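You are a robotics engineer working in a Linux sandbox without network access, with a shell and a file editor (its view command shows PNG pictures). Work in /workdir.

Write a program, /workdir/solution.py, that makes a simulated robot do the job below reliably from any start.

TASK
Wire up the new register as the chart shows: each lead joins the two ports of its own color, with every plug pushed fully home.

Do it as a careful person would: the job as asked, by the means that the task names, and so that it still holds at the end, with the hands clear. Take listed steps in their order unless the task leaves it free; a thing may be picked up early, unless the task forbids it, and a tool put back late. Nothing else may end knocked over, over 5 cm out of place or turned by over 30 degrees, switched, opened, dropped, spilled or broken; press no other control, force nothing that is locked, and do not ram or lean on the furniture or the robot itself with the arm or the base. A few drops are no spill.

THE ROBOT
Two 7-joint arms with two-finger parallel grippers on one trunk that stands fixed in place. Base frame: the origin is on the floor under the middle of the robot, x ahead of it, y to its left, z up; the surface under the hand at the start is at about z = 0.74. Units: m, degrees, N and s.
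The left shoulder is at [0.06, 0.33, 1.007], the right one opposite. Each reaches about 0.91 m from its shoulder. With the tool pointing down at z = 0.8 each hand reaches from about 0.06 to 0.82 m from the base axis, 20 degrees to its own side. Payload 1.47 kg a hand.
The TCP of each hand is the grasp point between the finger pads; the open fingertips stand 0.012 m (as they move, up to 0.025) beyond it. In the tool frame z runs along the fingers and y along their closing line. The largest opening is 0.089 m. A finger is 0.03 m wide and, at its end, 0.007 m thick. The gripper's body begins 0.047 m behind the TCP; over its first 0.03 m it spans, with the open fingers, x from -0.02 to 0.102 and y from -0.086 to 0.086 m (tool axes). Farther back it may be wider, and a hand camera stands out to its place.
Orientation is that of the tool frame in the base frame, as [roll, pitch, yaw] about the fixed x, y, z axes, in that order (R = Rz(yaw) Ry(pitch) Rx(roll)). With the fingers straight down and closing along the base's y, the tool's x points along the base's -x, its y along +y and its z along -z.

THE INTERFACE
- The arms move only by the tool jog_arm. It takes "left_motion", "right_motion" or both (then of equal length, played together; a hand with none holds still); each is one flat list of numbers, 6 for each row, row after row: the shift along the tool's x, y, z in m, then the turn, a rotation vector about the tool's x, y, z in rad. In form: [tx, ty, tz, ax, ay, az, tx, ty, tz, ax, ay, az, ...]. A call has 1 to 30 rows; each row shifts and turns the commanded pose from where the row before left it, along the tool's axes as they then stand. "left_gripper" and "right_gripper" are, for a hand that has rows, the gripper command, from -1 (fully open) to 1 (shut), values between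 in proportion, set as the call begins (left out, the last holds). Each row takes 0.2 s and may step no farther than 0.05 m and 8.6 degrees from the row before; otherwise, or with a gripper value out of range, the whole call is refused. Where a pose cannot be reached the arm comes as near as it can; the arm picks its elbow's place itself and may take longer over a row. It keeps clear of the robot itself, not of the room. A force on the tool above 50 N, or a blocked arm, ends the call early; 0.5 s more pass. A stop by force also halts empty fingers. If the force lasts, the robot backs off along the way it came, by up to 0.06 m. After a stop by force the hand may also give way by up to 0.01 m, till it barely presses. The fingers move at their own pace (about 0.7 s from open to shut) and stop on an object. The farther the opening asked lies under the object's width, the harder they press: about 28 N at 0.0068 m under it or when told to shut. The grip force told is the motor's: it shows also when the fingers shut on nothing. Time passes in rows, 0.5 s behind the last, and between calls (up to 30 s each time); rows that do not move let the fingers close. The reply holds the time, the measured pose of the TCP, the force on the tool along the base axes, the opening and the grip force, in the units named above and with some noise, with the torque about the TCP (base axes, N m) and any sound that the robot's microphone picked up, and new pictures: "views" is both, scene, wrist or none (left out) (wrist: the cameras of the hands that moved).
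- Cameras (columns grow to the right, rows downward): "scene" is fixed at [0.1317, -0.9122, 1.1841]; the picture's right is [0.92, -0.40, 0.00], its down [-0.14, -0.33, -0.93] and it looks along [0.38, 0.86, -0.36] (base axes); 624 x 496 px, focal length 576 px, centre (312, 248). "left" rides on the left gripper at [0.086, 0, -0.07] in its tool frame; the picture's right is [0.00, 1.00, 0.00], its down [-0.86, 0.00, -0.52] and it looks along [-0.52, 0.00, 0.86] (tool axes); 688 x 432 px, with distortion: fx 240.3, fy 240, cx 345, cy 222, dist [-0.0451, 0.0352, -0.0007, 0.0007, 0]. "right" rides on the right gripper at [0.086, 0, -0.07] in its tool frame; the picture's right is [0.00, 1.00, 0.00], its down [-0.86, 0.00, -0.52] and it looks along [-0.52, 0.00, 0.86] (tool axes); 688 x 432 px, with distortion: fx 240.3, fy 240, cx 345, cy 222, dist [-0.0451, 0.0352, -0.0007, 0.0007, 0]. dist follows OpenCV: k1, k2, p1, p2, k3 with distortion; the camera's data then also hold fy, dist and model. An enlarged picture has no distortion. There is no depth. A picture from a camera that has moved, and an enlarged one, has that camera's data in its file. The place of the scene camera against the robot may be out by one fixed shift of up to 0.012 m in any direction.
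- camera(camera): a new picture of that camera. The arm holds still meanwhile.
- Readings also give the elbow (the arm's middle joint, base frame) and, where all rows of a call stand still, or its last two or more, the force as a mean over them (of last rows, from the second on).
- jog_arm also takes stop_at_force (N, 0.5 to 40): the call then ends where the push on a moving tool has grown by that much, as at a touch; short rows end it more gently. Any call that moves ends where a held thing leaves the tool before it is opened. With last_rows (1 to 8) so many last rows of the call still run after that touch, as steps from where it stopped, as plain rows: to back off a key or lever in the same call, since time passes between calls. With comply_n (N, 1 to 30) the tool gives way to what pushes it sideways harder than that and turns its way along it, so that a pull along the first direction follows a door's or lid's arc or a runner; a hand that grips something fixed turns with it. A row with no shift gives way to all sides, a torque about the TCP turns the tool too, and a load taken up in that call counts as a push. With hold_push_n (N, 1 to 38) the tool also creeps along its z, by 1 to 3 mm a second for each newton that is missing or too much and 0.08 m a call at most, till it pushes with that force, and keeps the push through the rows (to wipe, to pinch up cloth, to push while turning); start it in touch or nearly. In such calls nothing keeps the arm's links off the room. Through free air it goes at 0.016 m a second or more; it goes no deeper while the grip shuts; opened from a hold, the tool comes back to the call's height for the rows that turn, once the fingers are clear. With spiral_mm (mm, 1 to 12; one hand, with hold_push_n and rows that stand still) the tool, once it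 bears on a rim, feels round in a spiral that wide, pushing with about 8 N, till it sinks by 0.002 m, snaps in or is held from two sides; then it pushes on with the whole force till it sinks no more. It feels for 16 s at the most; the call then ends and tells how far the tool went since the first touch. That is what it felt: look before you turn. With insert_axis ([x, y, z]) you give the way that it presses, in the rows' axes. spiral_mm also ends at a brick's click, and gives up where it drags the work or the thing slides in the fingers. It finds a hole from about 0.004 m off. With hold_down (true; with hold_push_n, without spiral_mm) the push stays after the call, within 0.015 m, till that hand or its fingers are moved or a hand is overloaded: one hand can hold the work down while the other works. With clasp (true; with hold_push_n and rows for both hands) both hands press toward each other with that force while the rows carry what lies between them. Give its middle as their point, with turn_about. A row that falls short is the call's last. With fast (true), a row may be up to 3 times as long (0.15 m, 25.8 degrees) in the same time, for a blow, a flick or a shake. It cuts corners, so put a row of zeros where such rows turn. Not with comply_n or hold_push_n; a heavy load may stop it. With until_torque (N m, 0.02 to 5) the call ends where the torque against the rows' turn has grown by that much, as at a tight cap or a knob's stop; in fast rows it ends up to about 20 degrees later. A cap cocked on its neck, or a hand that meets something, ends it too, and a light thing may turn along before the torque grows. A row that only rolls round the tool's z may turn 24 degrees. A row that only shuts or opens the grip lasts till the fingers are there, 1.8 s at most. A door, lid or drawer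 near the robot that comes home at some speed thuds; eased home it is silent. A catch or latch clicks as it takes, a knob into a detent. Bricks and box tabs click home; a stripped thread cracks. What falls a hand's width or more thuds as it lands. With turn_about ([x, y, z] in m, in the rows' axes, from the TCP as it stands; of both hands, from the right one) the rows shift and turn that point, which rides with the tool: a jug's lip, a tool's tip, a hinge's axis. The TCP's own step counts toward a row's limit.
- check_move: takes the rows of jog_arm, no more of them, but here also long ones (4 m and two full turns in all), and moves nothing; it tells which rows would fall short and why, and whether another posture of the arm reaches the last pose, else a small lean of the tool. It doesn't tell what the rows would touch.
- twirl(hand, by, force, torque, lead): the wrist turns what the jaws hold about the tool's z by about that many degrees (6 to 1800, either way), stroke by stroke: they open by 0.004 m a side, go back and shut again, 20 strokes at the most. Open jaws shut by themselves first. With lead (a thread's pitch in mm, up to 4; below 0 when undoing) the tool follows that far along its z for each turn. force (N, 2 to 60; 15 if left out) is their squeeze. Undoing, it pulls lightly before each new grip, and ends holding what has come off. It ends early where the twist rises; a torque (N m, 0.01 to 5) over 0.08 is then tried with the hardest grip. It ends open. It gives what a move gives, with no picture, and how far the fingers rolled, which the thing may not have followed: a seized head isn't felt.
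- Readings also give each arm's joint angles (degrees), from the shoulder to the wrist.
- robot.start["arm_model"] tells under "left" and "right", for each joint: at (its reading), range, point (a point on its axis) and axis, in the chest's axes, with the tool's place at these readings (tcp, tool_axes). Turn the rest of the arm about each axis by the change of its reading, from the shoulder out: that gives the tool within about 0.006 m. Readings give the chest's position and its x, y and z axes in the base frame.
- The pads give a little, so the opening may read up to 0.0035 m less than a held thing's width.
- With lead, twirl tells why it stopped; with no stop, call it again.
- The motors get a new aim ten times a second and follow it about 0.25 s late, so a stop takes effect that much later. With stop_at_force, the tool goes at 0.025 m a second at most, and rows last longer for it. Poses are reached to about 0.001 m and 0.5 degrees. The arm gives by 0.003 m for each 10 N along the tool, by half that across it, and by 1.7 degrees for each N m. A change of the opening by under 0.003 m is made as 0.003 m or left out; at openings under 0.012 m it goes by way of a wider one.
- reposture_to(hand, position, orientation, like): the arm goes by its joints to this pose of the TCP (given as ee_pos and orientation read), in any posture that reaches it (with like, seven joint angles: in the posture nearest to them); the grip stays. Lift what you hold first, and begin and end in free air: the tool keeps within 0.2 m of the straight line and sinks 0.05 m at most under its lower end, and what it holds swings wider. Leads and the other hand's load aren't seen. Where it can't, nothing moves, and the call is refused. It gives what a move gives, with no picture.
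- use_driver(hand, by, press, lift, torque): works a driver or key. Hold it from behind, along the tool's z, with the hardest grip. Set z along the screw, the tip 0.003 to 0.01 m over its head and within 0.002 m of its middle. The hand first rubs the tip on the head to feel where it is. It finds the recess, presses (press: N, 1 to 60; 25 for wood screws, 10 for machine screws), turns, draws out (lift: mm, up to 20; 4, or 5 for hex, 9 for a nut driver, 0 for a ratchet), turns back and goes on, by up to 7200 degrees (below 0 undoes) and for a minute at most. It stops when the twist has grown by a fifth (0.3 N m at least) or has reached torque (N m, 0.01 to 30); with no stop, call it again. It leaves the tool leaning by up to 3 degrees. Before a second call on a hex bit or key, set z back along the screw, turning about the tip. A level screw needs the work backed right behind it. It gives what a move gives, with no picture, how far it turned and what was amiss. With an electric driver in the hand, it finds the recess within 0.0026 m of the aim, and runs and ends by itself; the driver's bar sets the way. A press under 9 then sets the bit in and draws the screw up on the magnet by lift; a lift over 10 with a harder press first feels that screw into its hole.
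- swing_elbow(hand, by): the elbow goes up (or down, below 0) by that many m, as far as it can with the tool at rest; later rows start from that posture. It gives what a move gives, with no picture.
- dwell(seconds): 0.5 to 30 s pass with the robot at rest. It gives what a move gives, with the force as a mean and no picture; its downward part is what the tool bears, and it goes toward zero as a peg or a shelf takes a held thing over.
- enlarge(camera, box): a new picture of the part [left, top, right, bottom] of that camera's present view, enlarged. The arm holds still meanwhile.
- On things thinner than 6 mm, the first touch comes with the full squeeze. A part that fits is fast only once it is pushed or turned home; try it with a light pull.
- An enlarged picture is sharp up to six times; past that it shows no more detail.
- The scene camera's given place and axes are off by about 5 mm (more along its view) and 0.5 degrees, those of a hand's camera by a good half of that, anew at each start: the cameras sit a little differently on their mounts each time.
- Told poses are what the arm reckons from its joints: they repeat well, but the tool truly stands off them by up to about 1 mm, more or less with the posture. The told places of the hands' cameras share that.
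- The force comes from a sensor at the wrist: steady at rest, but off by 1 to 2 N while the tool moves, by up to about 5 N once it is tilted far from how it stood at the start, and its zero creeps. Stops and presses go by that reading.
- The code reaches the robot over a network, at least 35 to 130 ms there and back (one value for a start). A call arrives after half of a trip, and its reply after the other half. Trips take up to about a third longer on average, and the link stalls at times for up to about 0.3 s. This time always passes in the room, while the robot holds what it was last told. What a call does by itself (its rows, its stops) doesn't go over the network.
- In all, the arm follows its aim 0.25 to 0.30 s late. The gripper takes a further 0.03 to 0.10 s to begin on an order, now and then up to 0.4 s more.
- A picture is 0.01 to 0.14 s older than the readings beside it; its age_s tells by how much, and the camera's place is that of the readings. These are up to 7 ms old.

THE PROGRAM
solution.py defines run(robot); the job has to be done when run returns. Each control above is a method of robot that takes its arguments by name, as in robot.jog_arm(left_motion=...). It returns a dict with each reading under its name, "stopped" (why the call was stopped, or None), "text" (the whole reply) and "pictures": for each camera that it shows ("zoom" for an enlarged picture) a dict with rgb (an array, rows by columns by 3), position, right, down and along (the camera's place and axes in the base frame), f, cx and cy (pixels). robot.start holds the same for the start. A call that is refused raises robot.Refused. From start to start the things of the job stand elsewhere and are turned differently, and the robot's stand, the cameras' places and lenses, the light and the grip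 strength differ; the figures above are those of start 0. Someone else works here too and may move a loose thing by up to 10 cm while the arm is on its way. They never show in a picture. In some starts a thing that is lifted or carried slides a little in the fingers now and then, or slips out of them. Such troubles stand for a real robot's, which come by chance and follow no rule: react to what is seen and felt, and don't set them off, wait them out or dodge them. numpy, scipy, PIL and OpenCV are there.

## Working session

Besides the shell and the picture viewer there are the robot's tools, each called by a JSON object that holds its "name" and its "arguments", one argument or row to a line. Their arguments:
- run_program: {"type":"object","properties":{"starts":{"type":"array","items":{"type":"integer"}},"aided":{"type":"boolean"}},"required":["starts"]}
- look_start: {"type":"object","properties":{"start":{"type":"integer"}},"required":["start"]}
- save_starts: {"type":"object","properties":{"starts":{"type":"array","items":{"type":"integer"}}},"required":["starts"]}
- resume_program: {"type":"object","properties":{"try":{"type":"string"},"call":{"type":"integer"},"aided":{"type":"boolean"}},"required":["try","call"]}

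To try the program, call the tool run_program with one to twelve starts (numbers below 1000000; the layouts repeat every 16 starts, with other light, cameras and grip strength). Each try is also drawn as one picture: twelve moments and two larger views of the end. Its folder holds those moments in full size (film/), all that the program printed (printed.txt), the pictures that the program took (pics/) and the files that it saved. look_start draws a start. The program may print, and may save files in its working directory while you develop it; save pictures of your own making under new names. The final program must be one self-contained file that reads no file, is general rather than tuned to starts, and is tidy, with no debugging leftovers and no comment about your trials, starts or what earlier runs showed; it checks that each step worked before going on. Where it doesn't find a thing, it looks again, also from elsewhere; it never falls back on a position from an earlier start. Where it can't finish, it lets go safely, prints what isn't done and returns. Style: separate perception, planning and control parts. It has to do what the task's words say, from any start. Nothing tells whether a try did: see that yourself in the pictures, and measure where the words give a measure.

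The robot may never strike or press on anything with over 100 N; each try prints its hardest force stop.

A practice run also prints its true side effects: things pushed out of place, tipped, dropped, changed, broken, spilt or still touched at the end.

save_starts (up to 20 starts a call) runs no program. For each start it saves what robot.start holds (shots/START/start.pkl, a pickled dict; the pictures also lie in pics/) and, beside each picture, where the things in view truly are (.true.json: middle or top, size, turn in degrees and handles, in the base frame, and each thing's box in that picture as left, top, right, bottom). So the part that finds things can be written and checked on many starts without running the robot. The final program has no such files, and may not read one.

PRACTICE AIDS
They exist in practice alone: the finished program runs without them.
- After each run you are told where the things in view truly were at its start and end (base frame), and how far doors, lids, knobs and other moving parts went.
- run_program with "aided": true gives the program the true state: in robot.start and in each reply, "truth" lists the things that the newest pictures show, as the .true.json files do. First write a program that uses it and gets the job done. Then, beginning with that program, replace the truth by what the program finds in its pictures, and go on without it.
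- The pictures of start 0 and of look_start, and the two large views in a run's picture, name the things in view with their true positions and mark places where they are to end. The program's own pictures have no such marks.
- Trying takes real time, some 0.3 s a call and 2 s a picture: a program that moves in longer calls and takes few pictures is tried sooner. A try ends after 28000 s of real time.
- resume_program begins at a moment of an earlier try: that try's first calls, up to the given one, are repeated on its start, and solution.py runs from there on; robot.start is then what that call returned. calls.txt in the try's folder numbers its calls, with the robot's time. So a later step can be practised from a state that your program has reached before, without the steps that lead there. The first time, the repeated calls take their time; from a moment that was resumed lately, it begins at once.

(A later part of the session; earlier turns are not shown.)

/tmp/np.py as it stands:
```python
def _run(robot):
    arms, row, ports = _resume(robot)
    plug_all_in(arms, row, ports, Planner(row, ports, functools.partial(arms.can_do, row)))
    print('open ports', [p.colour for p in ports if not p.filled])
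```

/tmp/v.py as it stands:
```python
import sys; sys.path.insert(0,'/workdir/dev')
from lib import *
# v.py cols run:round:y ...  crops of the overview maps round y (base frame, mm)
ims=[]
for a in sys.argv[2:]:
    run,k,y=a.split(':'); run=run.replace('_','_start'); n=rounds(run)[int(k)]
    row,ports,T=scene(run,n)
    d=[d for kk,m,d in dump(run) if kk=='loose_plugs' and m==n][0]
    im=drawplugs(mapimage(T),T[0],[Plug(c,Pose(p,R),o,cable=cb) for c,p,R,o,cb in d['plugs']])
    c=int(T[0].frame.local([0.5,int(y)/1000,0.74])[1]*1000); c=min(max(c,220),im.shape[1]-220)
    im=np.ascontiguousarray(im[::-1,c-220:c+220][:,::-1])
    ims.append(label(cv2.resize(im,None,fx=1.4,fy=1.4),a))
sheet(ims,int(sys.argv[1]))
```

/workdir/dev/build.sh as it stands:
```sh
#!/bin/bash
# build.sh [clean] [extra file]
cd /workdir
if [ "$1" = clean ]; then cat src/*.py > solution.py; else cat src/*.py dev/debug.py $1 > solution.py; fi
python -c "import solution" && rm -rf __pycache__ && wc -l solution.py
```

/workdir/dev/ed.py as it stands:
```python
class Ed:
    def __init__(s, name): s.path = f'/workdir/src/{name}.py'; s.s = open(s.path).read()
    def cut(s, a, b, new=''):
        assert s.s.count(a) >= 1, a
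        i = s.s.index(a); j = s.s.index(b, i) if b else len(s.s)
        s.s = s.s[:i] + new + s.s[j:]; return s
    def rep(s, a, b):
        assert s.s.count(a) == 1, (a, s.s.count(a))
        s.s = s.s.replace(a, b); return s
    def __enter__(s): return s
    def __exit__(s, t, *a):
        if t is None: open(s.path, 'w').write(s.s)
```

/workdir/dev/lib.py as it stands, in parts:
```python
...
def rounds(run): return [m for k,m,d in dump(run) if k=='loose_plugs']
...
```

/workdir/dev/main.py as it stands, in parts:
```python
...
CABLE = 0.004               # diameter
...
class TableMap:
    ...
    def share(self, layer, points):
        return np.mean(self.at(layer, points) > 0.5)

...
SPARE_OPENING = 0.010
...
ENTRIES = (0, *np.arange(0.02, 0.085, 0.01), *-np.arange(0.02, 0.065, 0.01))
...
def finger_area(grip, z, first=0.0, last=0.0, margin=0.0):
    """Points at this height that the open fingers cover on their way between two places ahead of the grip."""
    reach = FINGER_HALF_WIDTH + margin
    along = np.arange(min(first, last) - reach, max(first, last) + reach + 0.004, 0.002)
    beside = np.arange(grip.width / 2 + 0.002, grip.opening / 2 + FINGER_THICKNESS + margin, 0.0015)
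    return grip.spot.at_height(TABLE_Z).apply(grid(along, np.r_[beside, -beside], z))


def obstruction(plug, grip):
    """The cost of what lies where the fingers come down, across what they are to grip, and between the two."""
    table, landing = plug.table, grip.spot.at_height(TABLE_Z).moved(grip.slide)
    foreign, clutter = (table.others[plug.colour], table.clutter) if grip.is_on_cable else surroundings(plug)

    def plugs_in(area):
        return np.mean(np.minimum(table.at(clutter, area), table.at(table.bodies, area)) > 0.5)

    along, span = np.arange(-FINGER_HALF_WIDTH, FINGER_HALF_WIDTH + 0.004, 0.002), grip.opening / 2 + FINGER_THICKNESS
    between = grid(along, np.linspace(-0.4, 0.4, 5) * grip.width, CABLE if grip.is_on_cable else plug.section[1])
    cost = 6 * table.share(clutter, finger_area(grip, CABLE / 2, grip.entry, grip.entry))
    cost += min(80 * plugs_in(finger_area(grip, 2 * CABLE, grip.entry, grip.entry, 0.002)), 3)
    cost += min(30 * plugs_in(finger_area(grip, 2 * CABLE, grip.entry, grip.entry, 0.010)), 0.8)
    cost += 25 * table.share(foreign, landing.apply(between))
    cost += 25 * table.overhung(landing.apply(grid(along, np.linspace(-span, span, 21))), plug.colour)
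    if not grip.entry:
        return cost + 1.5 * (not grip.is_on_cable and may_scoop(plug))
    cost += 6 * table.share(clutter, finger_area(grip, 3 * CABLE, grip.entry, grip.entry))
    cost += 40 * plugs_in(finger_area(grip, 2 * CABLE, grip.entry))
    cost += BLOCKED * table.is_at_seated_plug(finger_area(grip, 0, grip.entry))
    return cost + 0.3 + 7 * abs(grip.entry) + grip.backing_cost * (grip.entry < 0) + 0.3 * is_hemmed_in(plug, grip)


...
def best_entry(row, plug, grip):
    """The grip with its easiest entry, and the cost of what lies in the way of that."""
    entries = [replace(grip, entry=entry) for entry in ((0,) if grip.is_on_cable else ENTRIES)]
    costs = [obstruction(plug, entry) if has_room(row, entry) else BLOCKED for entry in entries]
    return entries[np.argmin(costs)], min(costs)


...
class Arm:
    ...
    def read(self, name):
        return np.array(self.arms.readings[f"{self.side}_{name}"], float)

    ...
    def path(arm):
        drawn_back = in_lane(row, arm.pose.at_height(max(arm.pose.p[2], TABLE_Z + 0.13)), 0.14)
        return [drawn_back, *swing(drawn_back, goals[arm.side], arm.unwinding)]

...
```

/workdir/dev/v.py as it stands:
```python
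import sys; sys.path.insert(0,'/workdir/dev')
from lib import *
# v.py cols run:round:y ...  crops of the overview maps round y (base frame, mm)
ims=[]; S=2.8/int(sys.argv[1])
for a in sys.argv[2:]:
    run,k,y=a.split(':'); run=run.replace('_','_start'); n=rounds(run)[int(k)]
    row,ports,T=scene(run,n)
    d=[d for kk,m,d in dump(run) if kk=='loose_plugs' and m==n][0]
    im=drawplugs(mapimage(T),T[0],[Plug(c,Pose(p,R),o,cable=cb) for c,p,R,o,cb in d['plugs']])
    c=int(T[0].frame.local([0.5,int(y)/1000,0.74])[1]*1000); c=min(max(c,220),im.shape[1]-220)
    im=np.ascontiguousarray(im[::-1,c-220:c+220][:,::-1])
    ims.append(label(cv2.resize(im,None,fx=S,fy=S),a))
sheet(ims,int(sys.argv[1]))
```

```bash
cd /workdir && sed -n 401,730p src/40_plan.py
```

```text
    return [*leaning, Grip(spot, span, tilt=8, is_square=True, rise=-0.001, cost=1.0)] if depth < LANE else []


def moving_grips(row, plug):
    """Grips on the body and on the cable."""
    grips = []
    if not plug.is_hidden:
        grip = body_grip(plug, cost=1.5 * rests_on_cable(plug))
        grips += [grip, replace(grip, is_reversed=True, cost=grip.cost + 0.2), *cramped_grips(row, plug)]
    for index in (4, 6, 8, 11, 14, 18, 22, 27, 32, 38, 44, 50):
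        if index + 3 < len(plug.cable):
            grips += cable_grips(plug.cable, index, 0.2 + 0.04 * index + 0.1 * max(index - 38, 0))
    return grips


def usable(row, plug, grips):
    """Those of the grips that the hand has room for, with the cost of what lies in their way."""
    for grip in grips:
        grip, cost = best_entry(row, plug, skewed(row, grip))
        if cost < BLOCKED and is_over_table(row, grip.spot.p):
            yield replace(grip, cost=grip.cost + cost)


# ----------------------------------------------------------------------------
# Planning: places
# ----------------------------------------------------------------------------

def mate_of(thing, things):
    return next((other for other in things if other.colour == thing.colour and other is not thing), None)


def of_colour(things, colour):
    return [thing for thing in things if thing.colour == colour]


def port_side(port, ports):
    """1 for the left one of a colour's two ports, -1 for the right one."""
    return 1 if port.pose.p[1] > mate_of(port, ports).pose.p[1] else -1


def end_side(plug, plugs):
    """1 if the plug is the left end of its lead's loop, looking the way that it points, else -1."""
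    def leftness(end, other):
        headings = np.unwrap(azimuth(np.diff(end.cable, axis=0)), period=360)
        bend = np.clip((headings[-1] - headings[0]) / 150, -1, 1) if len(headings) else 0
        return bend - (np.clip(end.pose.local(other.pose.p)[1] / 0.03, -1, 1) if other else 0)

    mate = mate_of(plug, plugs)
    return 1 if leftness(plug, mate) > (leftness(mate, plug) if mate else 0) else -1


def outwardness(row, port):
    return abs(row.local(port.pose.p)[1])


def lies_astray(row, plug, ports):
    """Whether a lead lies on the other half of the table than its ports."""
    home = np.mean([row.local(port.pose.p)[1] for port in of_colour(ports, plug.colour)])
    return np.sign(home) * row.local(bend_of(plug))[1] < -0.1


def overhang(row, place):
    """How far a place lies beyond the table's edge, or nearly so."""
    return max(0, -row.local(place)[0] - TABLE_DEPTH + 0.03)


def loop_depth(anchor, place):
    """How far from the devices a lead can reach that has one plug in this port and the other one at this place."""
    x, y, _ = anchor.pose.local(place)
    return (np.sqrt(max((LEAD_LENGTH + 2 * HALF_BODY) ** 2 - y ** 2, 0)) - x) / 2


def turn_into(port, ports, pose):
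    """The turn that lines a plug up with its port and leaves the lead in a plain loop."""
    bias = 45 * port_side(port, ports)
    return -(wrap(pose.yaw - port.pose.yaw - bias) + bias)


def insertion(plug, grip, port, ports, kind=Insertion):
    """A lead's first plug goes low round the bend, and its second one as high as the cable lets it."""
    job = kind(plug, grip, plug.pose, port.seat, turn_into(port, ports, plug.pose), port=port)
    anchor = mate_of(port, ports)
    if not anchor.filled:
        return replace(job, pivot=bend_of(plug) if len(plug.cable) > 30 else None)
    span = max(np.linalg.norm(place - anchor.pose.p) for place in (plug.pose.p, port.pose.ahead(-LANE).p))
    height = np.sqrt(max((0.8 * LEAD_LENGTH) ** 2 - span ** 2, 0))
    return replace(job, rise=np.clip(height, HOVER, HIGH_CARRY) - HOVER)


def handovers(row, plug, grip, port, ports):
    """The ways to pass a plug on, near the inner one of its lead's ports. The other hand takes its rear half."""
    inner = min(of_colour(ports, port.colour), key=lambda own: outwardness(row, own))
    for depth, across in ((0.11, 0), (0.13, 0.06), (0.13, -0.06)):
        meeting = inner.pose @ Pose(np.array([-depth, across, HOVER]))
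        flat = Plug(plug.colour, meeting.at_height(TABLE_Z + SHAPES[plug.colour].height / 2))
        rear_grip = Grip(flat.pose.ahead(-0.013), flat.section[0], tilt=13, rise=-0.004, spare=grip.spare)
        for onward in with_hands(row, Insertion(flat, rear_grip, flat.pose, port.seat, 0, port=port)):
            side, turned = other_side(onward.side), turn_into(port, ports, plug.pose)
            giving = Handover(plug, grip, plug.pose, meeting.rolled(-45 * OUTWARD[side]), turned, onward=onward)
            yield from (replace(job, cost=(job.cost + onward.cost) / 2 + abs(across))
                        for job in with_hands(row, giving) if job.side == side)


def pressings(row, port):
    """The ways to take a plug that is in its port by its rear half, the easiest first."""
    grip = Grip(port.seat.ahead(-0.014), SHAPES[port.colour].width, tilt=5, rise=PORT_Z - TABLE_Z - 0.008)
    return list(with_hands(row, Insertion(Plug(port.colour, port.seat), grip, port.seat, port.seat, 0, port=port)))


def cable_course(plug, port, ports):
    """Points along the line on which a lead will roughly lie once this plug is in its port."""
    anchor = mate_of(port, ports)
    corners = [port.pose.p, port.pose.ahead(-0.07).p, bend_of(plug)]
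    if anchor.filled:
        half_span = np.linalg.norm(port.pose.p - anchor.pose.p) / 2
        reach = 0.04 + np.sqrt(max((LEAD_LENGTH / 2 - 0.015) ** 2 - half_span ** 2, 0))
        corners[2:] = [port.pose.toward(anchor.pose, 0.5).ahead(-reach).p, anchor.pose.ahead(-0.07).p]
    return np.vstack([np.linspace(start, end, 20) for start, end in zip(corners, corners[1:])])


def crowding(place, course):
    """From 1 for a plug right under a cable's course to 0 for one well off it."""
    return np.exp(-(np.linalg.norm((course - place)[:, :2], axis=1).min() / 0.035) ** 2)


def has_slack(job, anchor):
    """Whether a lead, which may have a plug in this port, is long enough for a move."""
    if not anchor.filled or not job.grip.is_on_cable:
        return True
    collar, grip = anchor.seat.ahead(-HALF_BODY - COLLAR).p, job.grip
    length = LEAD_LENGTH - 0.05 - grip.way
    ends = grip.spot.ahead(-DRAW), job.target @ job.start.inverse() @ grip.spot
    return all(np.linalg.norm(end.p - collar) < max(length, np.linalg.norm(grip.spot.p - collar)) for end in ends)


def clutter_at(tables, colour, pose):
    """How much of the room for a plug at this pose, and for the fingers round it, other leads take up."""
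    table = nearest_table(tables, pose.p)
    around = grid(np.arange(-0.04, 0.036, 0.004), np.arange(-0.028, 0.0281, 0.004), CABLE)
    return table.at(table.others[colour], Pose(pose.at_height(TABLE_Z).p, turn("z", pose.yaw)).apply(around)).mean()


def shift_to_free_place(row, tables, colour, pose):
    """The level shift that takes a held plug to a near place where it can be laid down."""
    _, y, z = row.local(pose.p)
    places = row.apply(grid(np.arange(-0.22, -0.089, 0.02), y + np.arange(-0.08, 0.081, 0.02), z)).reshape(-1, 3)
    return min(places - pose.p, key=lambda way: 3 * clutter_at(tables, colour, pose.moved(way)) + np.linalg.norm(way))


def nearby_places(row, plug, port, ports, step):
    """Places about a step from a plug that keep its lead on the table: (cost, pose, the turn to get there)."""
    anchor, bend, whole_turn = mate_of(port, ports), bend_of(plug), turn_into(port, ports, plug.pose)
    _, across, height = row.local(plug.pose.p)
    for x, y in itertools.product(np.arange(-0.24, -0.089, 0.025), across + np.arange(-0.21, 0.211, 0.03)):
        spot = row.apply([x, y, height])
        distance = np.linalg.norm(spot - plug.pose.p)
        if anchor.filled and np.linalg.norm(spot - anchor.pose.p) > 0.8 * LEAD_LENGTH:
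            continue
        for turned in np.array([0, 0.4, 0.7, 1]) * whole_turn:
            pose = Pose(spot, plug.pose.turned(turned).R)
            if anchor.filled:
                excess = loop_depth(anchor, spot) - 0.23
            else:
                excess = overhang(row, pose.apply(plug.pose.local(bend))) - overhang(row, bend)
            if distance > 0.03 or abs(turned) > 30:
                cost = 5 * abs(distance - step) + abs(turned) / 300 + 5 * max(0, x + 0.125) + 15 * max(0, excess)
                yield cost, pose, turned


def resting_places(row, plug, port, ports, tables, places):
    """The freest of these places from which a hand could plug the plug in: (that job, the turn to get there)."""
    places = [(cost + 12 * clutter_at(tables, plug.colour, pose), pose, turned) for cost, pose, turned in places
              if abs(row.local(pose.p)[1]) < TABLE_HALF_LENGTH - 0.07]
    ranked = []
    for cost, pose, turned in sorted(places, key=lambda place: place[0]):
        moved = replace(plug, pose=pose, cable=plug.cable[:0])
        grip = body_grip(moved, tilt=5)
        jobs = with_hands(row, insertion(moved, grip, port, ports)) if has_room(row.ahead(-0.015), grip) else []
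        for job in itertools.islice(jobs, 1):
            ranked.append((cost + job.cost, job, turned))
        if len(ranked) == 60:
            break
    return [(job, turned) for _, job, turned in sorted(ranked, key=lambda entry: entry[0])]


# ----------------------------------------------------------------------------
# Planning: what to do next
# ----------------------------------------------------------------------------

class Planner:
    """Chooses jobs, and remembers what went wrong. `is_possible` tells whether an arm can follow a job's path.

    Jobs are offered as options (cost, jobs), to which each job adds its own cost. The cheapest possible one is done.
    """

    MOVING_COST = 1.3

    def __init__(self, row, ports, is_possible):
        self.row, self.ports, self.is_possible = row, ports, is_possible
        self.jobs_tried, self.failed = 0, []
        self.on_their_sides = {}  # by colour, the place of a plug that was felt to lie on its side
        self.strays = {}  # for each stray lead's colour, how far to the side of the robot it first lay
        self.detours, self.setbacks_in_a_row = Counter(), Counter()

    def note(self, job, setback):
        colour = job.plug.colour
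        self.jobs_tried += 1
        self.setbacks_in_a_row[colour] = self.setbacks_in_a_row[colour] + 1 if setback else 0
        job = replace(job, plug=replace(job.plug, table=None))
        if setback:
            self.failed.append(job)
        if isinstance(setback, LiesOtherwise):
            self.on_their_sides[colour] = None if job.plug.on_side else job.plug.pose.p
        elif setback or not job.ends_in_port:
            self.detours[colour] += 1

    def is_begun(self, colour):
        return any(port.filled for port in of_colour(self.ports, colour))

    def is_on_side(self, plug):
        """Whether a plug was felt to lie on its side, and has stayed put or still looks so."""
        place = self.on_their_sides.get(plug.colour)
        return place is not None and bool(plug.on_side or np.linalg.norm(place - plug.pose.p) < 0.02)

    def needs_towing(self, colour):
        return colour in self.strays and not self.is_begun(colour)

    def port_for(self, plug):
        """The outer one of a lead's ports comes first, so that the middle of the table stays open."""
        free = [port for port in of_colour(self.ports, plug.colour) if not port.filled]
        return max(free, key=lambda port: outwardness(self.row, port))

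    def grips(self, plug, grips):
        """The usable grips, each of which costs more the more often it has failed."""
        return [replace(grip, cost=grip.cost + 1.2 * sum(old.grip.is_near(grip) for old in self.failed) ** 1.5)
                for grip in usable(self.row, plug, grips)]

    def inserting_options(self, plug, port):
        reach = SECOND_TOW if any(map(self.is_begun, self.strays)) else FIRST_TOW
        kind = functools.partial(Tow, reach=reach) if self.needs_towing(plug.colour) else Insertion
        for grip in self.grips(plug, inserting_grips(plug, backing_cost=0.2 if kind is Insertion else 0.8)):
            for job in with_hands(self.row, insertion(plug, grip, port, self.ports, kind)):
                failures = sum(getattr(old, "port", None) is port and old.side == job.side for old in self.failed)
                yield grip.cost + 0.2 * failures, [job]

    def passing_options(self, plug, port):
        for grip in self.grips(plug, passing_grips(plug)):
            yield grip.cost, handovers(self.row, plug, grip, port, self.ports)

    def moving_options(self, plug, port, tables):
        """Moves to a place nearby, the farther the more has been tried."""
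        @functools.cache
        def places():
            nearby = nearby_places(self.row, plug, port, self.ports, 0.03 * min(self.detours[plug.colour], 4))
            ranked = resting_places(self.row, plug, port, self.ports, tables, nearby)[:12]
            return list(itertools.islice((place for place in ranked if self.is_possible(place[0])), 3))

        def jobs(grip):
            for number, (following, turned) in enumerate(places()):
                for job in with_hands(self.row, PlugMove(plug, grip, plug.pose, following.start, turned)):
                    if has_slack(job, mate_of(port, self.ports)):
                        yield replace(job, cost=0.3 * job.cost + 0.2 * number)

        return [(self.MOVING_COST + grip.cost, jobs(grip)) for grip in self.grips(plug, moving_grips(self.row, plug))]

    def hauling_options(self, plug, port):
        for grip in self.grips(plug, moving_grips(self.row, plug)):
            _, y, height = self.row.local(grip.spot.p)
            toward = self.row.local(mate_of(port, self.ports).pose.p)[1] - y
            for share in (0.5, 0.2, 0.8):
                target = Pose(self.row.apply([-0.13, y + share * toward, height]), grip.spot.R)
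                yield grip.cost, with_hands(self.row, Haul(plug, grip, grip.spot, target, 0))

    def order_cost(self, plug, port, plugs):
        """What speaks against taking this plug next.

        A lead with one plug in cannot slide off the table, so first plugs go first. Stray leads come next, the one
        farther from the robot first, while the way along the devices is still open. The second plugs follow, from the
        back to the front, before those at the back are boxed in.
        """
        cost = 0.4 * self.detours[plug.colour] + self.setbacks_in_a_row[plug.colour]
        if not self.is_begun(plug.colour):
            cost += 1.5 * (end_side(plug, plugs) != port_side(port, self.ports))
        if self.needs_towing(plug.colour):
            return cost + (10 if self.strays[plug.colour] == max(self.strays.values()) else 14)
        if plug.colour in self.strays:
            return cost + 6
        course, depth = cable_course(plug, port, self.ports), -self.row.local(plug.pose.p)[0]
        cost += 2 * sum(crowding(other.pose.p, course) for other in plugs
                        if other.colour != plug.colour and other.colour not in self.strays)
        cost += min(100 * covered_length(plug), 1)
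        return cost + (20 + 8 * depth - 3 * (depth < 0.06) if self.is_begun(plug.colour) else -3 * depth)

    def options(self, plug, plugs, tables):
        plug.on_side = self.is_on_side(plug)
        port = self.port_for(plug)
        if plug.is_hidden and not is_over_table(self.row, plug.pose.ahead(0.03).p):
            options = self.hauling_options(plug, port)
        else:
            options = [*self.moving_options(plug, port, tables), *self.inserting_options(plug, port),
                       *self.passing_options(plug, port)]
        order_cost = self.order_cost(plug, port, plugs)
        return [(order_cost + cost, jobs) for cost, jobs in options]

    def cheapest(self, options):
        """The cheapest job that is possible. Of those that are much alike, only a few are tried."""
        numbers, tried = itertools.count(), Counter()
        heap = sorted((cost, next(numbers), jobs) for cost, jobs in options)
        while heap:
            cost, _, entry = heapq.heappop(heap)
            if not isinstance(entry, PlugMove):
                for job in entry:
                    heapq.heappush(heap, (cost + job.cost, next(numbers), job))
                continue
            kind = entry.plug.colour, entry.side, entry.reaching_turn > 0, *np.round(entry.target.p / 0.05)
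            tried[kind] += 1
            if tried[kind] <= 2 and self.is_possible(entry):
                return entry
        return None

    def choose(self, plugs, tables):
        """The next job, or None."""
        for plug in plugs:
            if not self.is_begun(plug.colour) and lies_astray(self.row, plug, self.ports):
                self.strays.setdefault(plug.colour, abs(plug.pose.p[1]))
        return self.cheapest(option for plug in plugs for option in self.options(plug, plugs, tables))
```

```bash
cd /workdir && sed -n 355,366p runs/064_start246/log.txt | cut -c1-220; sed -n 395,407p runs/064_start246/log.txt | cut -c1-220; python dev/hv.py 3 064_246:8 064_246:10 064_246:11; cp /tmp/a.png /tmp/b.png; python dev/v.py 1 064_246:8:-200; ls runs/064_start246/film | head -20
```

```text
choose_job: right orange[499.0, -157.0]h57 CABLE[461.0, -220.0] s0 t0 rev e0 c1.27 -> PlugMove [585.0, -37.0]h17 turns 61 -40 cost 0.02 (1.4s)
   #253 t475.9 jog12 L [320.6, 500.2, 1007.3] [179.8, 0.1, -0.2] F[-0.1, 0.0, 0.2] w88.8 q[15.0, -43.0, -37.0, 139.0, -24.0, 79.0, -9.0] R [460.8, -220.7, 827.7] [-179.9, 0.4, 61.3] F[-0.7, -0.1, -0.2] w18.1 q[19.0, 3.0,
   #254 enlarge {'camera': 'right', 'box': [250, 44, 440, 283]} [(433, 688, 3)]
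look_at_grip: orange[499.0, -157.0]h57 obs 0.93 moved [0.1, -2.2, 0.0] [0.0, 0.0, 0.0] (0.4s)
   #255 t477.3 jog2 R [463.2, -221.3, 804.6] [-179.9, -0.2, 61.3] F[-0.5, -0.2, -0.2] w18.1 q[19.0, 7.0, -4.0, 140.0, 1.0, 34.0, -47.0] {'right_gripper': np.float64(0.601)}  
   #256 t479.7 jog1 R [462.6, -221.6, 769.5] [179.7, -0.1, 60.7] F[-0.2, -0.1, 1.1] w18.1 {'stop_at_force': 4.0}  stopped in row 1 (right hand): the force on the tool changed by as much as was asked; the commanded pose n
   #257 t480.7 jog1 R [462.7, -221.6, 769.3] [179.6, -0.1, 60.7] F[-1.7, -0.2, 2.6] w17.5 {'stop_at_force': 4.0}  stopped in row 1 (right hand): the force on the tool changed by as much as was asked; the commanded pose n
take_hold: SETBACK a finger came down on something
   #258 t481.9 jog2 R [462.6, -221.7, 769.4] [179.6, -0.1, 60.7] F[-0.5, 0.2, -0.3] w27.5 q[19.0, 12.0, -4.0, 140.0, 1.0, 27.0, -46.0] {'right_gripper': 0.382}  
   #259 t483.9 jog1 R [462.2, -221.8, 804.1] [179.6, -0.1, 60.7] F[-0.5, 0.1, -0.4] w27.5 {'stop_at_force': 12.0}  
do_job: SETBACK a finger came down on something
   #260 t487.1 jog13 L [501.1, 220.6, 1009.0] [-180.0, -15.8, -0.1] F[0.0, 0.1, 0.1] w88.8 q[30.0, -16.0, -14.0, 130.0, -11.0, 50.0, 22.0] R [503.4, -319.4, 1009.2] [-179.7, -16.1, 0.0] F[-0.3, 0.0, 0.1] w88.8 q[2.0, -18
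choose_job: right orange[501.0, -157.0]h61 CABLE[457.0, -238.0] s0 t0 rev e0 c1.79 -> PlugMove [585.0, -37.0]h18 turns 57 -43 cost 0.02 (1.4s)
   #281 t512.0 jog12 L [319.5, 499.7, 1007.6] [-180.0, -0.1, 0.0] F[0.1, 0.3, 0.2] w88.8 q[14.0, -43.0, -36.0, 139.0, -24.0, 79.0, -10.0] R [456.4, -237.8, 827.8] [-179.6, 0.1, 56.5] F[-0.7, -0.1, -0.4] w18.1 q[3.0, 2.0,
   #282 enlarge {'camera': 'right', 'box': [251, 46, 440, 284]} [(433, 688, 3)]
look_at_grip: orange[501.0, -157.0]h61 obs 1.06 moved [0.5, -0.8, 0.0] [0.0, 0.0, 0.0] (0.4s)
   #283 t513.5 jog2 R [458.0, -237.9, 804.4] [179.8, -0.1, 56.9] F[-0.4, -0.1, -0.3] w18.1 q[3.0, 5.0, 10.0, 141.0, -2.0, 33.0, -42.0] {'right_gripper': np.float64(0.603)}  
   #284 t515.9 jog1 R [457.2, -238.2, 769.3] [179.8, 0.0, 56.4] F[-0.7, -0.1, 1.1] w17.5 {'stop_at_force': 4.0}  stopped in row 1 (right hand): the force on the tool changed by as much as was asked; the commanded pose no
   #285 t516.9 jog1 R [456.8, -238.2, 769.3] [179.7, 0.0, 56.4] F[-0.5, 0.3, 0.2] w18.1 {'stop_at_force': 4.0}  stopped in row 1 (right hand): the force on the tool changed by as much as was asked; the commanded pose now
   #286 t517.9 jog1 R [457.3, -238.5, 769.2] [179.9, 0.1, 56.4] F[-1.2, -0.2, 1.8] w17.5 {'stop_at_force': 4.0}  stopped in row 1 (right hand): the force on the tool changed by as much as was asked; the commanded pose no
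take_hold: SETBACK a finger came down on something
   #287 t519.1 jog2 R [457.2, -238.5, 769.3] [179.9, 0.1, 56.4] F[-0.4, -0.1, -0.5] w27.5 q[3.0, 11.0, 9.0, 142.0, -4.0, 27.0, -40.0] {'right_gripper': 0.382}  
   #288 t521.1 jog1 R [457.2, -237.9, 803.5] [179.9, 0.1, 56.4] F[-0.5, 0.0, -0.4] w27.5 {'stop_at_force': 12.0}  
do_job: SETBACK a finger came down on something
   #289 t524.3 jog13 L [501.8, 221.1, 1008.5] [179.8, -15.9, 0.1] F[-0.2, 0.3, -0.1] w88.8 q[30.0, -16.0, -13.0, 131.0, -10.0, 50.0, 22.0] R [502.4, -320.0, 1009.6] [-180.0, -16.0, 0.1] F[-0.6, 0.1, -0.4] w88.3 q[-11.0, 
064_start246 8  right orange[499.0, -157.0]h57 CABLE[461.0, -220.0] s0 t0 rev e0 c1.27 -> PlugMove [585.0, -37.0]h17 turns 61 -40 cost 
064_start246 10  right orange[501.0, -157.0]h61 CABLE[457.0, -238.0] s0 t0 rev e0 c1.79 -> PlugMove [585.0, -37.0]h18 turns 57 -43 cost 
064_start246 11  right orange[501.0, -157.0]h62 CABLE[447.0, -253.0] s0 t0 rev e0 c2.11 -> PlugMove [610.0, -37.0]h19 turns 58 -43 cost 
00_0s.png
01_57s.png
02_82s.png
03_131s.png
04_168s.png
05_248s.png
06_331s.png
07_494s.png
08_611s.png
09_881s.png
10_1047s.png
11_1165s.png
```

View /tmp/b.png

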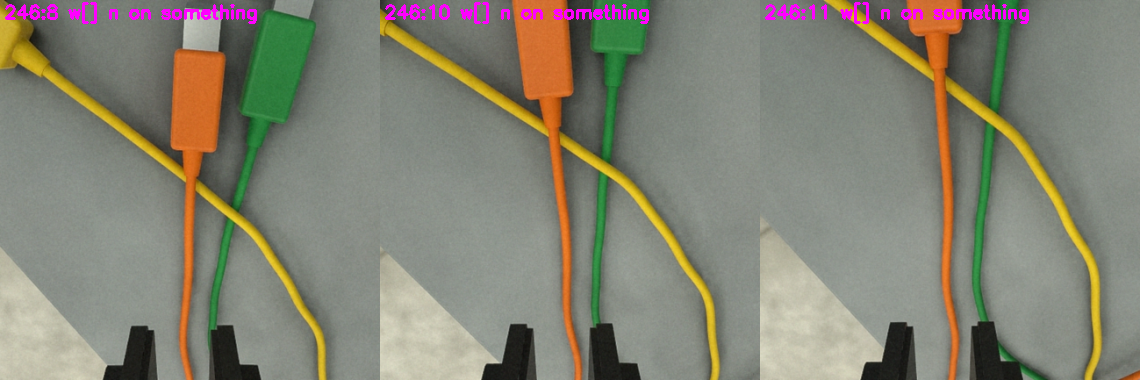

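View /tmp/a.png

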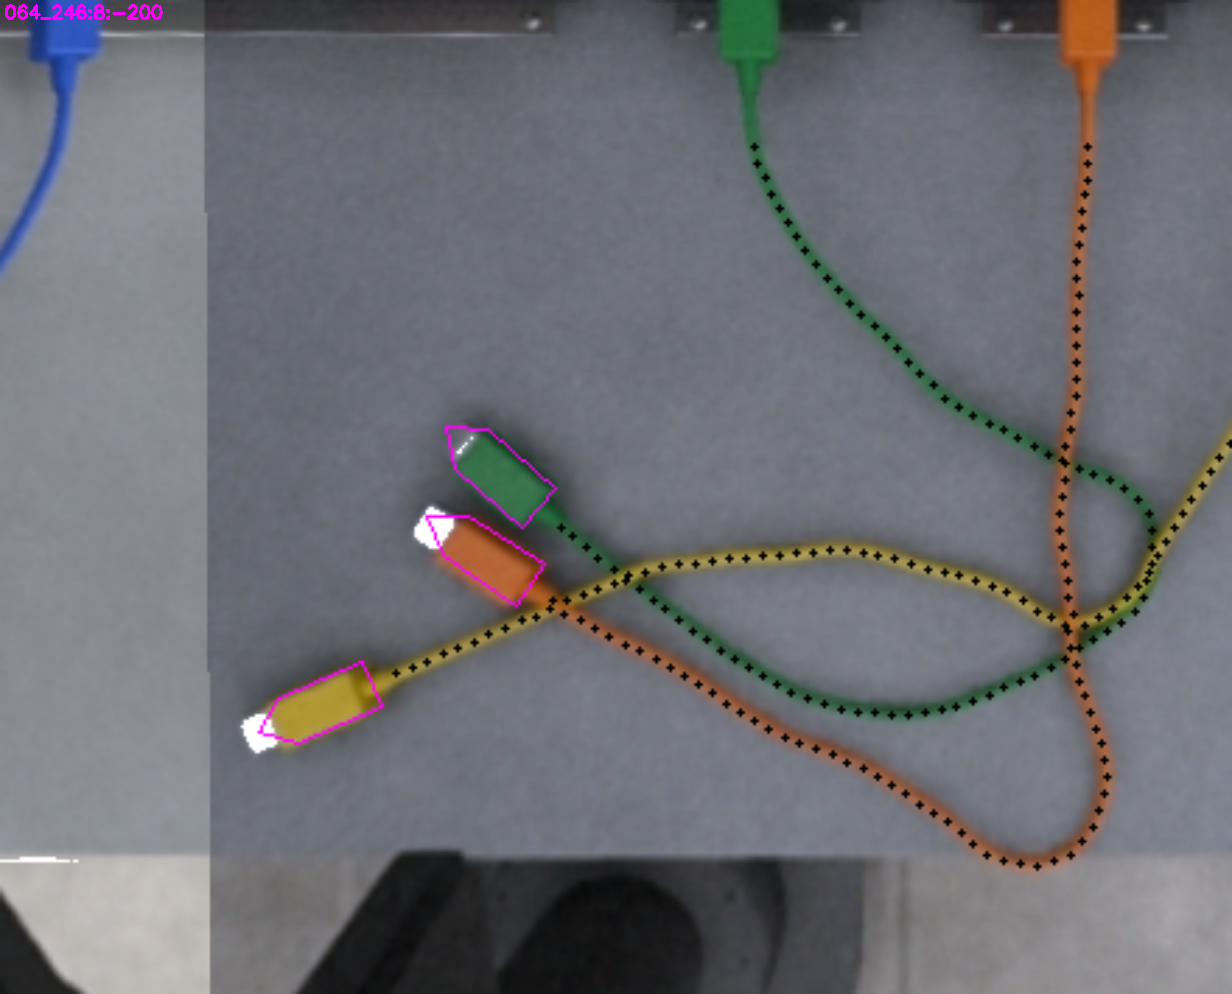

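```bash
cd /workdir && cat dev/debug.py | head -120; cat dev/hv.py
```

```text
# ======================= DEBUG WRAPPER (development only) =======================
import pickle, time, traceback
def LOG(*a):
    with open('log.txt', 'a') as f: print(*a, file=f)
def _r(v, n=1, k=1): return np.round(np.asarray(v, float) * k, n).tolist()
def _ps(p): return 'None' if p is None else f"{_r(p.p, 1, 1000)} {_r(Rotation.from_matrix(p.R).as_euler('xyz', degrees=True))}"
class _Robot:
    def __init__(s, r): s.r, s.start, s.Refused, s.n, s.clock = r, r.start, r.Refused, 0, 0
    def __getattr__(s, name):
        def call(**kw):
            t0 = time.time()
            try: out = getattr(s.r, name)(**kw)
            except s.r.Refused as e:
                LOG('   REFUSED', name, e); raise
            s.n += 1; s.clock = out.get('clock', s.clock); s.truth = out.get('truth')
            opts = {k: (round(v, 3) if isinstance(v, float) else v) for k, v in kw.items() if 'motion' not in k}
            if name == 'check_move': LOG(f'   #{s.n} check', out['text'][:170].replace('\n', ' | '), f'{time.time()-t0:.1f}s')
            elif name in ('camera', 'enlarge'): LOG(f'   #{s.n} {name}', opts, [p['rgb'].shape for p in out['pictures'].values()])
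            else:
                sides = [c for c in SIDES if c + '_motion' in kw or kw.get('hand') == c] or list(SIDES)
                rows = len(kw.get(sides[0] + '_motion', [])) // 6
                LOG(f'   #{s.n} t{s.clock} {name[:3]}{rows}', *(f"{c[0].upper()} {_r(out[c+'_ee_pos'],1,1000)} {_r(out[c+'_orientation'])} F{_r(out[c+'_wrist_force'])} w{out[c+'_gripper_width']*1000:.1f}" + (f" q{_r(out[c+'_joint angles'],0)}" if rows != 1 else '') for c in sides), opts or '', out.get('heard', ''), out['stopped'] or '')
            return out
        return call
_DUMP = []
def _trace(name, show, dump=None):
    f = globals()[name]
    def g(*a, **k):
        t0 = time.process_time()
        try: out = f(*a, **k)
        except Setback as e:
            LOG(f'{name}: SETBACK {e}'); raise
        LOG(f'{name}:', show(out, *a), f'({time.process_time()-t0:.1f}s)')
        if dump: _DUMP.append(('easy' if name == 'look_over_table' else name, _R.n, dump(out, *a))); pickle.dump(_DUMP, open('dump.pkl', 'wb'))
        return out
    globals()[name] = g
def _pp(p): return (p.pose.p, p.pose.R)
def _pl(p): return f"{p.colour}{_r(p.pose.p[:2],0,1000)}h{p.pose.yaw:.0f}{'SIDE' if p.on_side else ''}{'HIDDEN' if p.is_hidden else ''}"
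def _job(j): return 'None' if j is None else f"{j.side} {_pl(j.plug)} {'CABLE' if j.grip.is_on_cable else 'body'}{_r(j.grip.spot.p[:2],0,1000)}{' ENDS' if j.grip.is_square else ''} s{j.grip.skew:.0f} t{j.grip.tilt:.0f}{' rev' if j.grip.is_reversed else ''} e{j.grip.entry*1000:.0f} c{j.grip.cost:.2f} -> {type(j).__name__} {_r(j.target.p[:2],0,1000)}h{j.target.yaw:.0f} turns {j.reaching_turn:.0f} {j.carrying_turn:.0f} cost {j.cost:.2f}"
_trace('camera_mount', lambda o, *a: (_r(o[0][:3], 1, 1000), _r(o[0][3], 2), _r(o[1], 2)))
_trace('survey', lambda o, a: None if o is None else (_ps(o[1]), [(p.colour, _r(p.pose.p[:2], 1, 1000)) for p in o[0]]),
       lambda o, a: dict(row=(o[1].p, o[1].R), ports=[(p.colour, *_pp(p)) for p in o[0]], cal={c: (m.mount, m.gains) for c, m in a.arm.items()}))
_trace('loose_plugs', lambda o, t, ports: ' '.join(map(_pl, o)) + ' filled ' + ' '.join(f'{p.colour[0]}{int(p.filled)}{int(holds_plug(t, p))}' for p in ports if p.filled or holds_plug(t, p)),
       lambda o, t, ports: dict(filled=[p.filled for p in ports], plugs=[(p.colour, *_pp(p), p.on_side, p.cable) for p in o]))
choose_job = Planner.choose; _trace('choose_job', lambda o, *a: _job(o)); Planner.choose = choose_job
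_trace('look_at_grip', lambda o, arm, row, ports, j: _pl(o.plug) + f' obs {obstruction(o.plug, o.grip):.2f} moved ' + _ps(j.grip.spot.inverse() @ o.grip.spot))
_trace('take_hold', lambda o, arm, j: f'entry {j.grip.entry*1000:.0f} w {arm.width} z {arm.pose.p[2]} ' + _ps(o))
_trace('measure_held_plug', lambda o, v, c, e, k: _ps(o and e.inverse() @ o), lambda o, v, c, e, k: dict(colour=c, expected=(e.p, e.R), out=o and (o.p, o.R)))
_trace('measure_port', lambda o, v, p, g: _ps(o and p.pose.inverse() @ o) + ' at ' + _ps(o), lambda o, v, p, g: dict(colour=p.colour, port=_pp(p), out=o and (o.p, o.R)))
_trace('push_home', lambda o, arm, port, held, *a: f'{o} {port.colour} tip {_r(tip_in_port(arm, port, held)[0], 1, 1000)}')
_trace('look_over_table', lambda o, *a: '', lambda o, arms, *a: {c: m.easy_posture for c, m in arms.arm.items()})
_trace('do_job', lambda o, *a: 'OK')
_run = run
def run(robot):
    global _R
    _R = _Robot(robot)
    try: _run(_R)
    except Exception:
        LOG(traceback.format_exc()); print(traceback.format_exc()[-600:])
    print('clock', _R.clock, 'calls', _R.n)
_look_held = look_at_held_plug
def _true(colour, p):
    T = [t for t in (_R.truth or []) if 'plug' in t['name'] and colour in t['name']]
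    return sorted(T, key=lambda t: np.linalg.norm(np.array(t['centre']) - p))[:1]
def look_at_held_plug(arm, plug, held, *places):
    out = _look_held(arm, plug, held, *places); colour = plug.colour
    LOG('held_truth:', [(t['centre'], t['tilt'], t['foot_top_z']) for t in _true(colour, (arm.pose @ held).p)])
    return out
_press = press_to_bottom
def press_to_bottom(arm, port, rest):
    x = arm.pose.p[0]; out = _press(arm, port, rest)
    LOG(f'press_to_bottom: {out} {port.colour} {arm.side} res {port.resistance:.0f} moved {1000*(arm.pose.p[0]-x):.1f}')
    return out
_trace('press_again', lambda o, arms, row, j: f'{j.port.colour} {j.port.is_pressed}')
_picture = Arm.picture
def _picture_truth(arm):
    out = _picture(arm)
    if _R.truth:
        with open('truth.txt', 'a') as f: print(_R.n, arm.side, [(t['name'].split()[0], t['centre'], t['yaw'], t['tilt']) for t in _R.truth if 'plug' in t['name']], file=f)
    return out
Arm.picture = _picture_truth
"""hover pictures of rounds: python dev/hv.py cols run_start:round ...  or  run!reason"""
import sys; sys.path.insert(0,'/workdir/dev')
from lib import *
def blocks(run): return open(f'/workdir/runs/{run}/log.txt').read().split('choose_job:')[1:]
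items=[]
for a in sys.argv[2:]:
    if '!' in a:
        r,why=a.split('!')
        for d in sorted(glob.glob(f'/workdir/runs/{r.replace("_","_start")}*')):
            run=os.path.basename(d)
            items+=[(run,i) for i,b in enumerate(blocks(run)) if re.search('do_job: SETBACK.*('+why+')',b)]
    else:
        r,*ii=a.split(':'); items+=[(r.replace('_','_start'),int(i)) for i in ii]
ims=[]
for run,i in items:
    b=blocks(run)[i].split('do_job')[0]
    ns=re.findall(r'#(\d+) enlarge.*\nlook_at_grip',b)
    if not ns: continue
    p=pic(run,int(ns[-1])); im=p['rgb']; im=np.clip(im*(135/np.median(im)),0,255).astype('u1')
    h,w=im.shape[:2]; im=np.ascontiguousarray(im[:,(w-h)//2:(w+h)//2]); im=cv2.resize(im,(380,380),interpolation=cv2.INTER_AREA)
    wd=re.findall(r" w([\d.]+) .*gripper': 1.0",b); why=re.findall('SETBACK (.*)',blocks(run)[i])
    label(im,f"{run[9:]}:{i} w{wd[:1]} {why[0][-14:] if why else 'ok'}"); ims.append(im)
    print(run,i,b.split('\n')[0][:120])
sheet(ims,int(sys.argv[1]))
```

```bash
cd /workdir && cat > /tmp/st.py <<'E'
import re,glob,collections,numpy as np
R=[]
for r in sorted(glob.glob('/workdir/runs/0[456]*')):
    if int(r.split('/')[-1][:3])<44: continue
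    try: L=open(r+'/log.txt').read().split('choose_job:')[1:]
    except: continue
    for i,b in enumerate(L):
        h=b.split('\n')[0]
        if 'CABLE' not in h: continue
        o=re.findall(r'look_at_grip: .* obs ([\d.]+)',b)
        if not o: continue
        sb=re.search(r'do_job: SETBACK (.*)',b); s=sb.group(1) if sb else 'ok'
        R.append((float(o[-1]),s[:22]))
for lo,hi in ((0,.05),(.05,.2),(.2,.4),(.4,.7),(.7,1),(1,1.5),(1.5,3),(3,10)):
    print(lo,hi,dict(collections.Counter(s for o,s in R if lo<=o<hi)))
E
python /tmp/st.py
```

```text
0 0.05 {'ok': 103, 'a finger came down on ': 5, 'it was held back on th': 8}
0.05 0.2 {'ok': 13, 'a finger came down on ': 3, 'there is no room for t': 1}
0.2 0.4 {'a finger came down on ': 3, 'ok': 10, 'it was held back on th': 1}
0.4 0.7 {'ok': 10, 'it was held back on th': 2, 'a finger came down on ': 6}
0.7 1 {'ok': 3, 'a finger came down on ': 8}
1 1.5 {'ok': 3, 'a finger came down on ': 7, 'the fingers did not ge': 1}
1.5 3 {'a finger came down on ': 7, 'ok': 9}
3 10 {'there is no room for t': 6, 'a finger came down on ': 3}
```

```bash
cd /workdir && cat > /tmp/e.py <<'E'
import sys; sys.path.insert(0,'dev')
from ed import Ed
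with Ed('40_plan') as e:
    e.rep('''    cost = 6 * table.share(clutter, finger_area(grip, CABLE / 2, grip.entry, grip.entry))
''','''    cost = (12 if grip.is_on_cable else 6) * table.share(clutter, finger_area(grip, CABLE / 2, grip.entry, grip.entry))
''')
    e.rep('''    """The grip with its easiest entry, and the cost of what lies in the way of that."""
    entries = [replace(grip, entry=entry) for entry in ((0,) if grip.is_on_cable else ENTRIES)]
''','''    """The grip with its easiest entry or, on a cable, opening, and the cost of what lies in the way of that."""
    if grip.is_on_cable:
        entries = [replace(grip, spare=spare) for spare in (SPARE_OPENING, 0.4 * SPARE_OPENING)]
    else:
        entries = [replace(grip, entry=entry) for entry in ENTRIES]
''')
E
python /tmp/e.py; awk 'length>120' src/*.py; cat dev/replay.py; cd dev; python -c "
from lib import *
for r,i in (('064_start246',8),('064_start248',8),('064_start250',10),('062_start209',4),('062_start237',7),('062_start219',11)): print(r,rounds(r)[i]-2)"
```

```text
import sys; sys.path.insert(0,'/workdir/dev')
from lib import *
for a in sys.argv[1:]:
    run,*sl=a.split(':'); R=rounds(run)
    for n in R[int(sl[0]):int(sl[1])] if sl else R:
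        row,ports,T=scene(run,n); P=Planner(row,ports,lambda j:True); t=time.time()
        pl_=loose_plugs(T,ports); j=P.choose(pl_,T)
        print(run,n,jb(j),f'{time.time()-t:.1f}s')
        print('   ',' '.join(f"{pl(p)}={P.order_cost(p,P.port_for(p),pl_):.1f}" for p in pl_))
064_start246 246
064_start248 265
064_start250 310
062_start209 147
062_start237 221
062_start219 301
```

```bash
cd /workdir && python dev/res.py 064_246:246:3 064_248:265:2 064_250:310:2 062_209:147:2 062_237:221:2 062_219:301:2 /tmp/np.py
```

```text
2337 solution.py
```

{"name": "resume_program", "arguments": {
  "try": "064_start246",
  "call": 246,
  "aided": true
}}

```text
start 246: the program ran to its end; ended at 650 s after 135 calls; force stops 0; side effects: none; picture: runs/065_start246/film.png
truly, at the start (base frame, m): white lead middle [0.48, 0.267, 0.743]; white plug middle [0.531, 0.106, 0.746], turned -156.0 degrees; white plug middle [0.546, 0.171, 0.746], turned -156.0 degrees; blue lead middle [0.628, -0.274, 0.743]; blue plug middle [0.593, -0.112, 0.745], turned 12.0 degrees; blue plug middle [0.643, -0.156, 0.745], turned 12.0 degrees; red lead middle [0.407, 0.231, 0.742]; red plug middle [0.456, 0.069, 0.745], turned -157.0 degrees; red plug middle [0.471, 0.134, 0.745], turned -157.0 degrees; green lead middle [0.459, -0.334, 0.743]; green plug middle [0.518, -0.176, 0.745], turned -26.0 degrees; green plug middle [0.529, -0.242, 0.745], turned -26.0 degrees; orange lead middle [0.611, 0.144, 0.743]; orange plug middle [0.561, -0.019, 0.747], turned 169.0 degrees; orange plug middle [0.61, 0.026, 0.747], turned 169.0 degrees; yellow lead middle [0.406, -0.257, 0.742]
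truly, at the end (base frame, m): white lead middle [0.572, 0.225, 0.755]; white plug middle [0.684, 0.06, 0.776], turned -90.0 degrees; white plug middle [0.684, 0.375, 0.776], turned -90.0 degrees; blue lead middle [0.559, 0.142, 0.759]; blue plug middle [0.683, 0.284, 0.776], turned -88.0 degrees; blue plug middle [0.683, 0.016, 0.776], turned -90.0 degrees; red lead middle [0.554, 0.091, 0.755]; red plug middle [0.683, -0.028, 0.776], turned -90.0 degrees; red plug middle [0.683, 0.168, 0.776], turned -90.0 degrees; green lead middle [0.518, -0.301, 0.749]; green plug middle [0.529, -0.163, 0.745], turned -40.0 degrees; green plug middle [0.683, -0.255, 0.776], turned -90.0 degrees; orange lead middle [0.487, -0.323, 0.75]; orange plug middle [0.685, -0.365, 0.776], turned -90.0 degrees; orange plug middle [0.501, -0.157, 0.747], turned -33.0 degrees; yellow lead middle [0.523, -0.329, 0.751]
white lead: it was held back on the way; looking again.
open ports ['yellow', 'orange', 'green']
clock 649.6 calls 133
```

{"name": "resume_program", "arguments": {
  "try": "064_start248",
  "call": 265,
  "aided": true
}}

```text
start 248: the program ran to its end; ended at 654 s after 55 calls; force stops 0; side effects: none; picture: runs/066_start248/film.png
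truly, at the start (base frame, m): white lead middle [0.457, 0.093, 0.743]; white plug middle [0.389, -0.061, 0.746], turned 162.0 degrees; white plug middle [0.442, -0.022, 0.746], turned 162.0 degrees; blue lead middle [0.504, -0.37, 0.743]; blue plug middle [0.486, -0.203, 0.745], turned 0.0 degrees; blue plug middle [0.525, -0.256, 0.745], turned 0.0 degrees; red lead middle [0.345, 0.127, 0.743]; red plug middle [0.343, -0.042, 0.745], turned -175.0 degrees; red plug middle [0.377, 0.015, 0.745], turned -175.0 degrees; green lead middle [0.478, -0.247, 0.743]; green plug middle [0.488, -0.081, 0.745], turned -4.0 degrees; green plug middle [0.524, -0.138, 0.745], turned -4.0 degrees; orange lead middle [0.54, 0.17, 0.743]; orange plug middle [0.502, 0.003, 0.747], turned 173.0 degrees; orange plug middle [0.547, 0.052, 0.747], turned 173.0 degrees; yellow lead middle [0.326, -0.334, 0.743]
truly, at the end (base frame, m): white lead middle [0.496, 0.173, 0.762]; white plug middle [0.584, 0.01, 0.776], turned -90.0 degrees; white plug middle [0.584, 0.325, 0.776], turned -90.0 degrees; blue lead middle [0.463, 0.081, 0.757]; blue plug middle [0.583, 0.234, 0.776], turned -88.0 degrees; blue plug middle [0.583, -0.034, 0.776], turned -90.0 degrees; red lead middle [0.453, 0.172, 0.748]; red plug middle [0.364, 0.014, 0.745], turned 161.0 degrees; red plug middle [0.583, 0.118, 0.775], turned -91.0 degrees; green lead middle [0.446, -0.297, 0.747]; green plug middle [0.476, -0.116, 0.745], turned -1.0 degrees; green plug middle [0.583, -0.305, 0.776], turned -90.0 degrees; orange lead middle [0.412, -0.278, 0.751]; orange plug middle [0.585, -0.415, 0.776], turned -90.0 degrees; orange plug middle [0.428, -0.061, 0.747], turned -31.0 degrees; yellow lead middle [0.403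, -0.41, 0.749]
open ports ['yellow', 'green', 'orange', 'red']
clock 653.5 calls 55
```

{"name": "resume_program", "arguments": {
  "try": "062_start209",
  "call": 147,
  "aided": true
}}

```text
start 209: the program ran to its end; ended at 282 s after 27 calls; force stops 0; side effects: none; picture: runs/067_start209/film.png
truly, at the start (base frame, m): white lead middle [0.457, 0.227, 0.743]; white plug middle [0.429, 0.061, 0.746], turned 177.0 degrees; white plug middle [0.471, 0.112, 0.746], turned 177.0 degrees; blue lead middle [0.455, -0.395, 0.743]; blue plug middle [0.541, -0.253, 0.745], turned -37.0 degrees; blue plug middle [0.542, -0.316, 0.745], turned -38.0 degrees; red lead middle [0.363, 0.145, 0.743]; red plug middle [0.334, -0.021, 0.745], turned 176.0 degrees; red plug middle [0.377, 0.03, 0.745], turned 176.0 degrees; green lead middle [0.538, -0.255, 0.745]; green plug middle [0.478, -0.102, 0.745], turned 21.0 degrees; green plug middle [0.534, -0.138, 0.745], turned 21.0 degrees; orange lead middle [0.52, 0.154, 0.743]; orange plug middle [0.509, -0.016, 0.747], turned -178.0 degrees; orange plug middle [0.546, 0.039, 0.747], turned -178.0 degrees; yellow lead middle [0.373, -0.365, 0.744]
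truly, at the end (base frame, m): white lead middle [0.423, 0.273, 0.749]; white plug middle [0.43, 0.072, 0.746], turned -174.0 degrees; white plug middle [0.584, 0.325, 0.776], turned -90.0 degrees; blue lead middle [0.466, -0.403, 0.744]; blue plug middle [0.541, -0.254, 0.745], turned -35.0 degrees; blue plug middle [0.542, -0.316, 0.745], turned -40.0 degrees; red lead middle [0.413, 0.149, 0.751]; red plug middle [0.334, -0.021, 0.745], turned 176.0 degrees; red plug middle [0.583, 0.118, 0.777], turned -90.0 degrees; green lead middle [0.528, -0.309, 0.75]; green plug middle [0.583, -0.305, 0.776], turned -90.0 degrees; green plug middle [0.534, -0.139, 0.745], turned 16.0 degrees; orange lead middle [0.52, 0.154, 0.743]; orange plug middle [0.509, -0.016, 0.747], turned -178.0 degrees; orange plug middle [0.546, 0.039, 0.747], turned -178.0 degrees; yellow lead middle [0.402, -0.42, 0.748]
blue lead: there is no room for the fingers; looking again.
blue lead: a finger came down on something; looking again.
open ports ['white', 'yellow', 'orange', 'orange', 'green', 'blue', 'red', 'blue']
clock 282.0 calls 27
```

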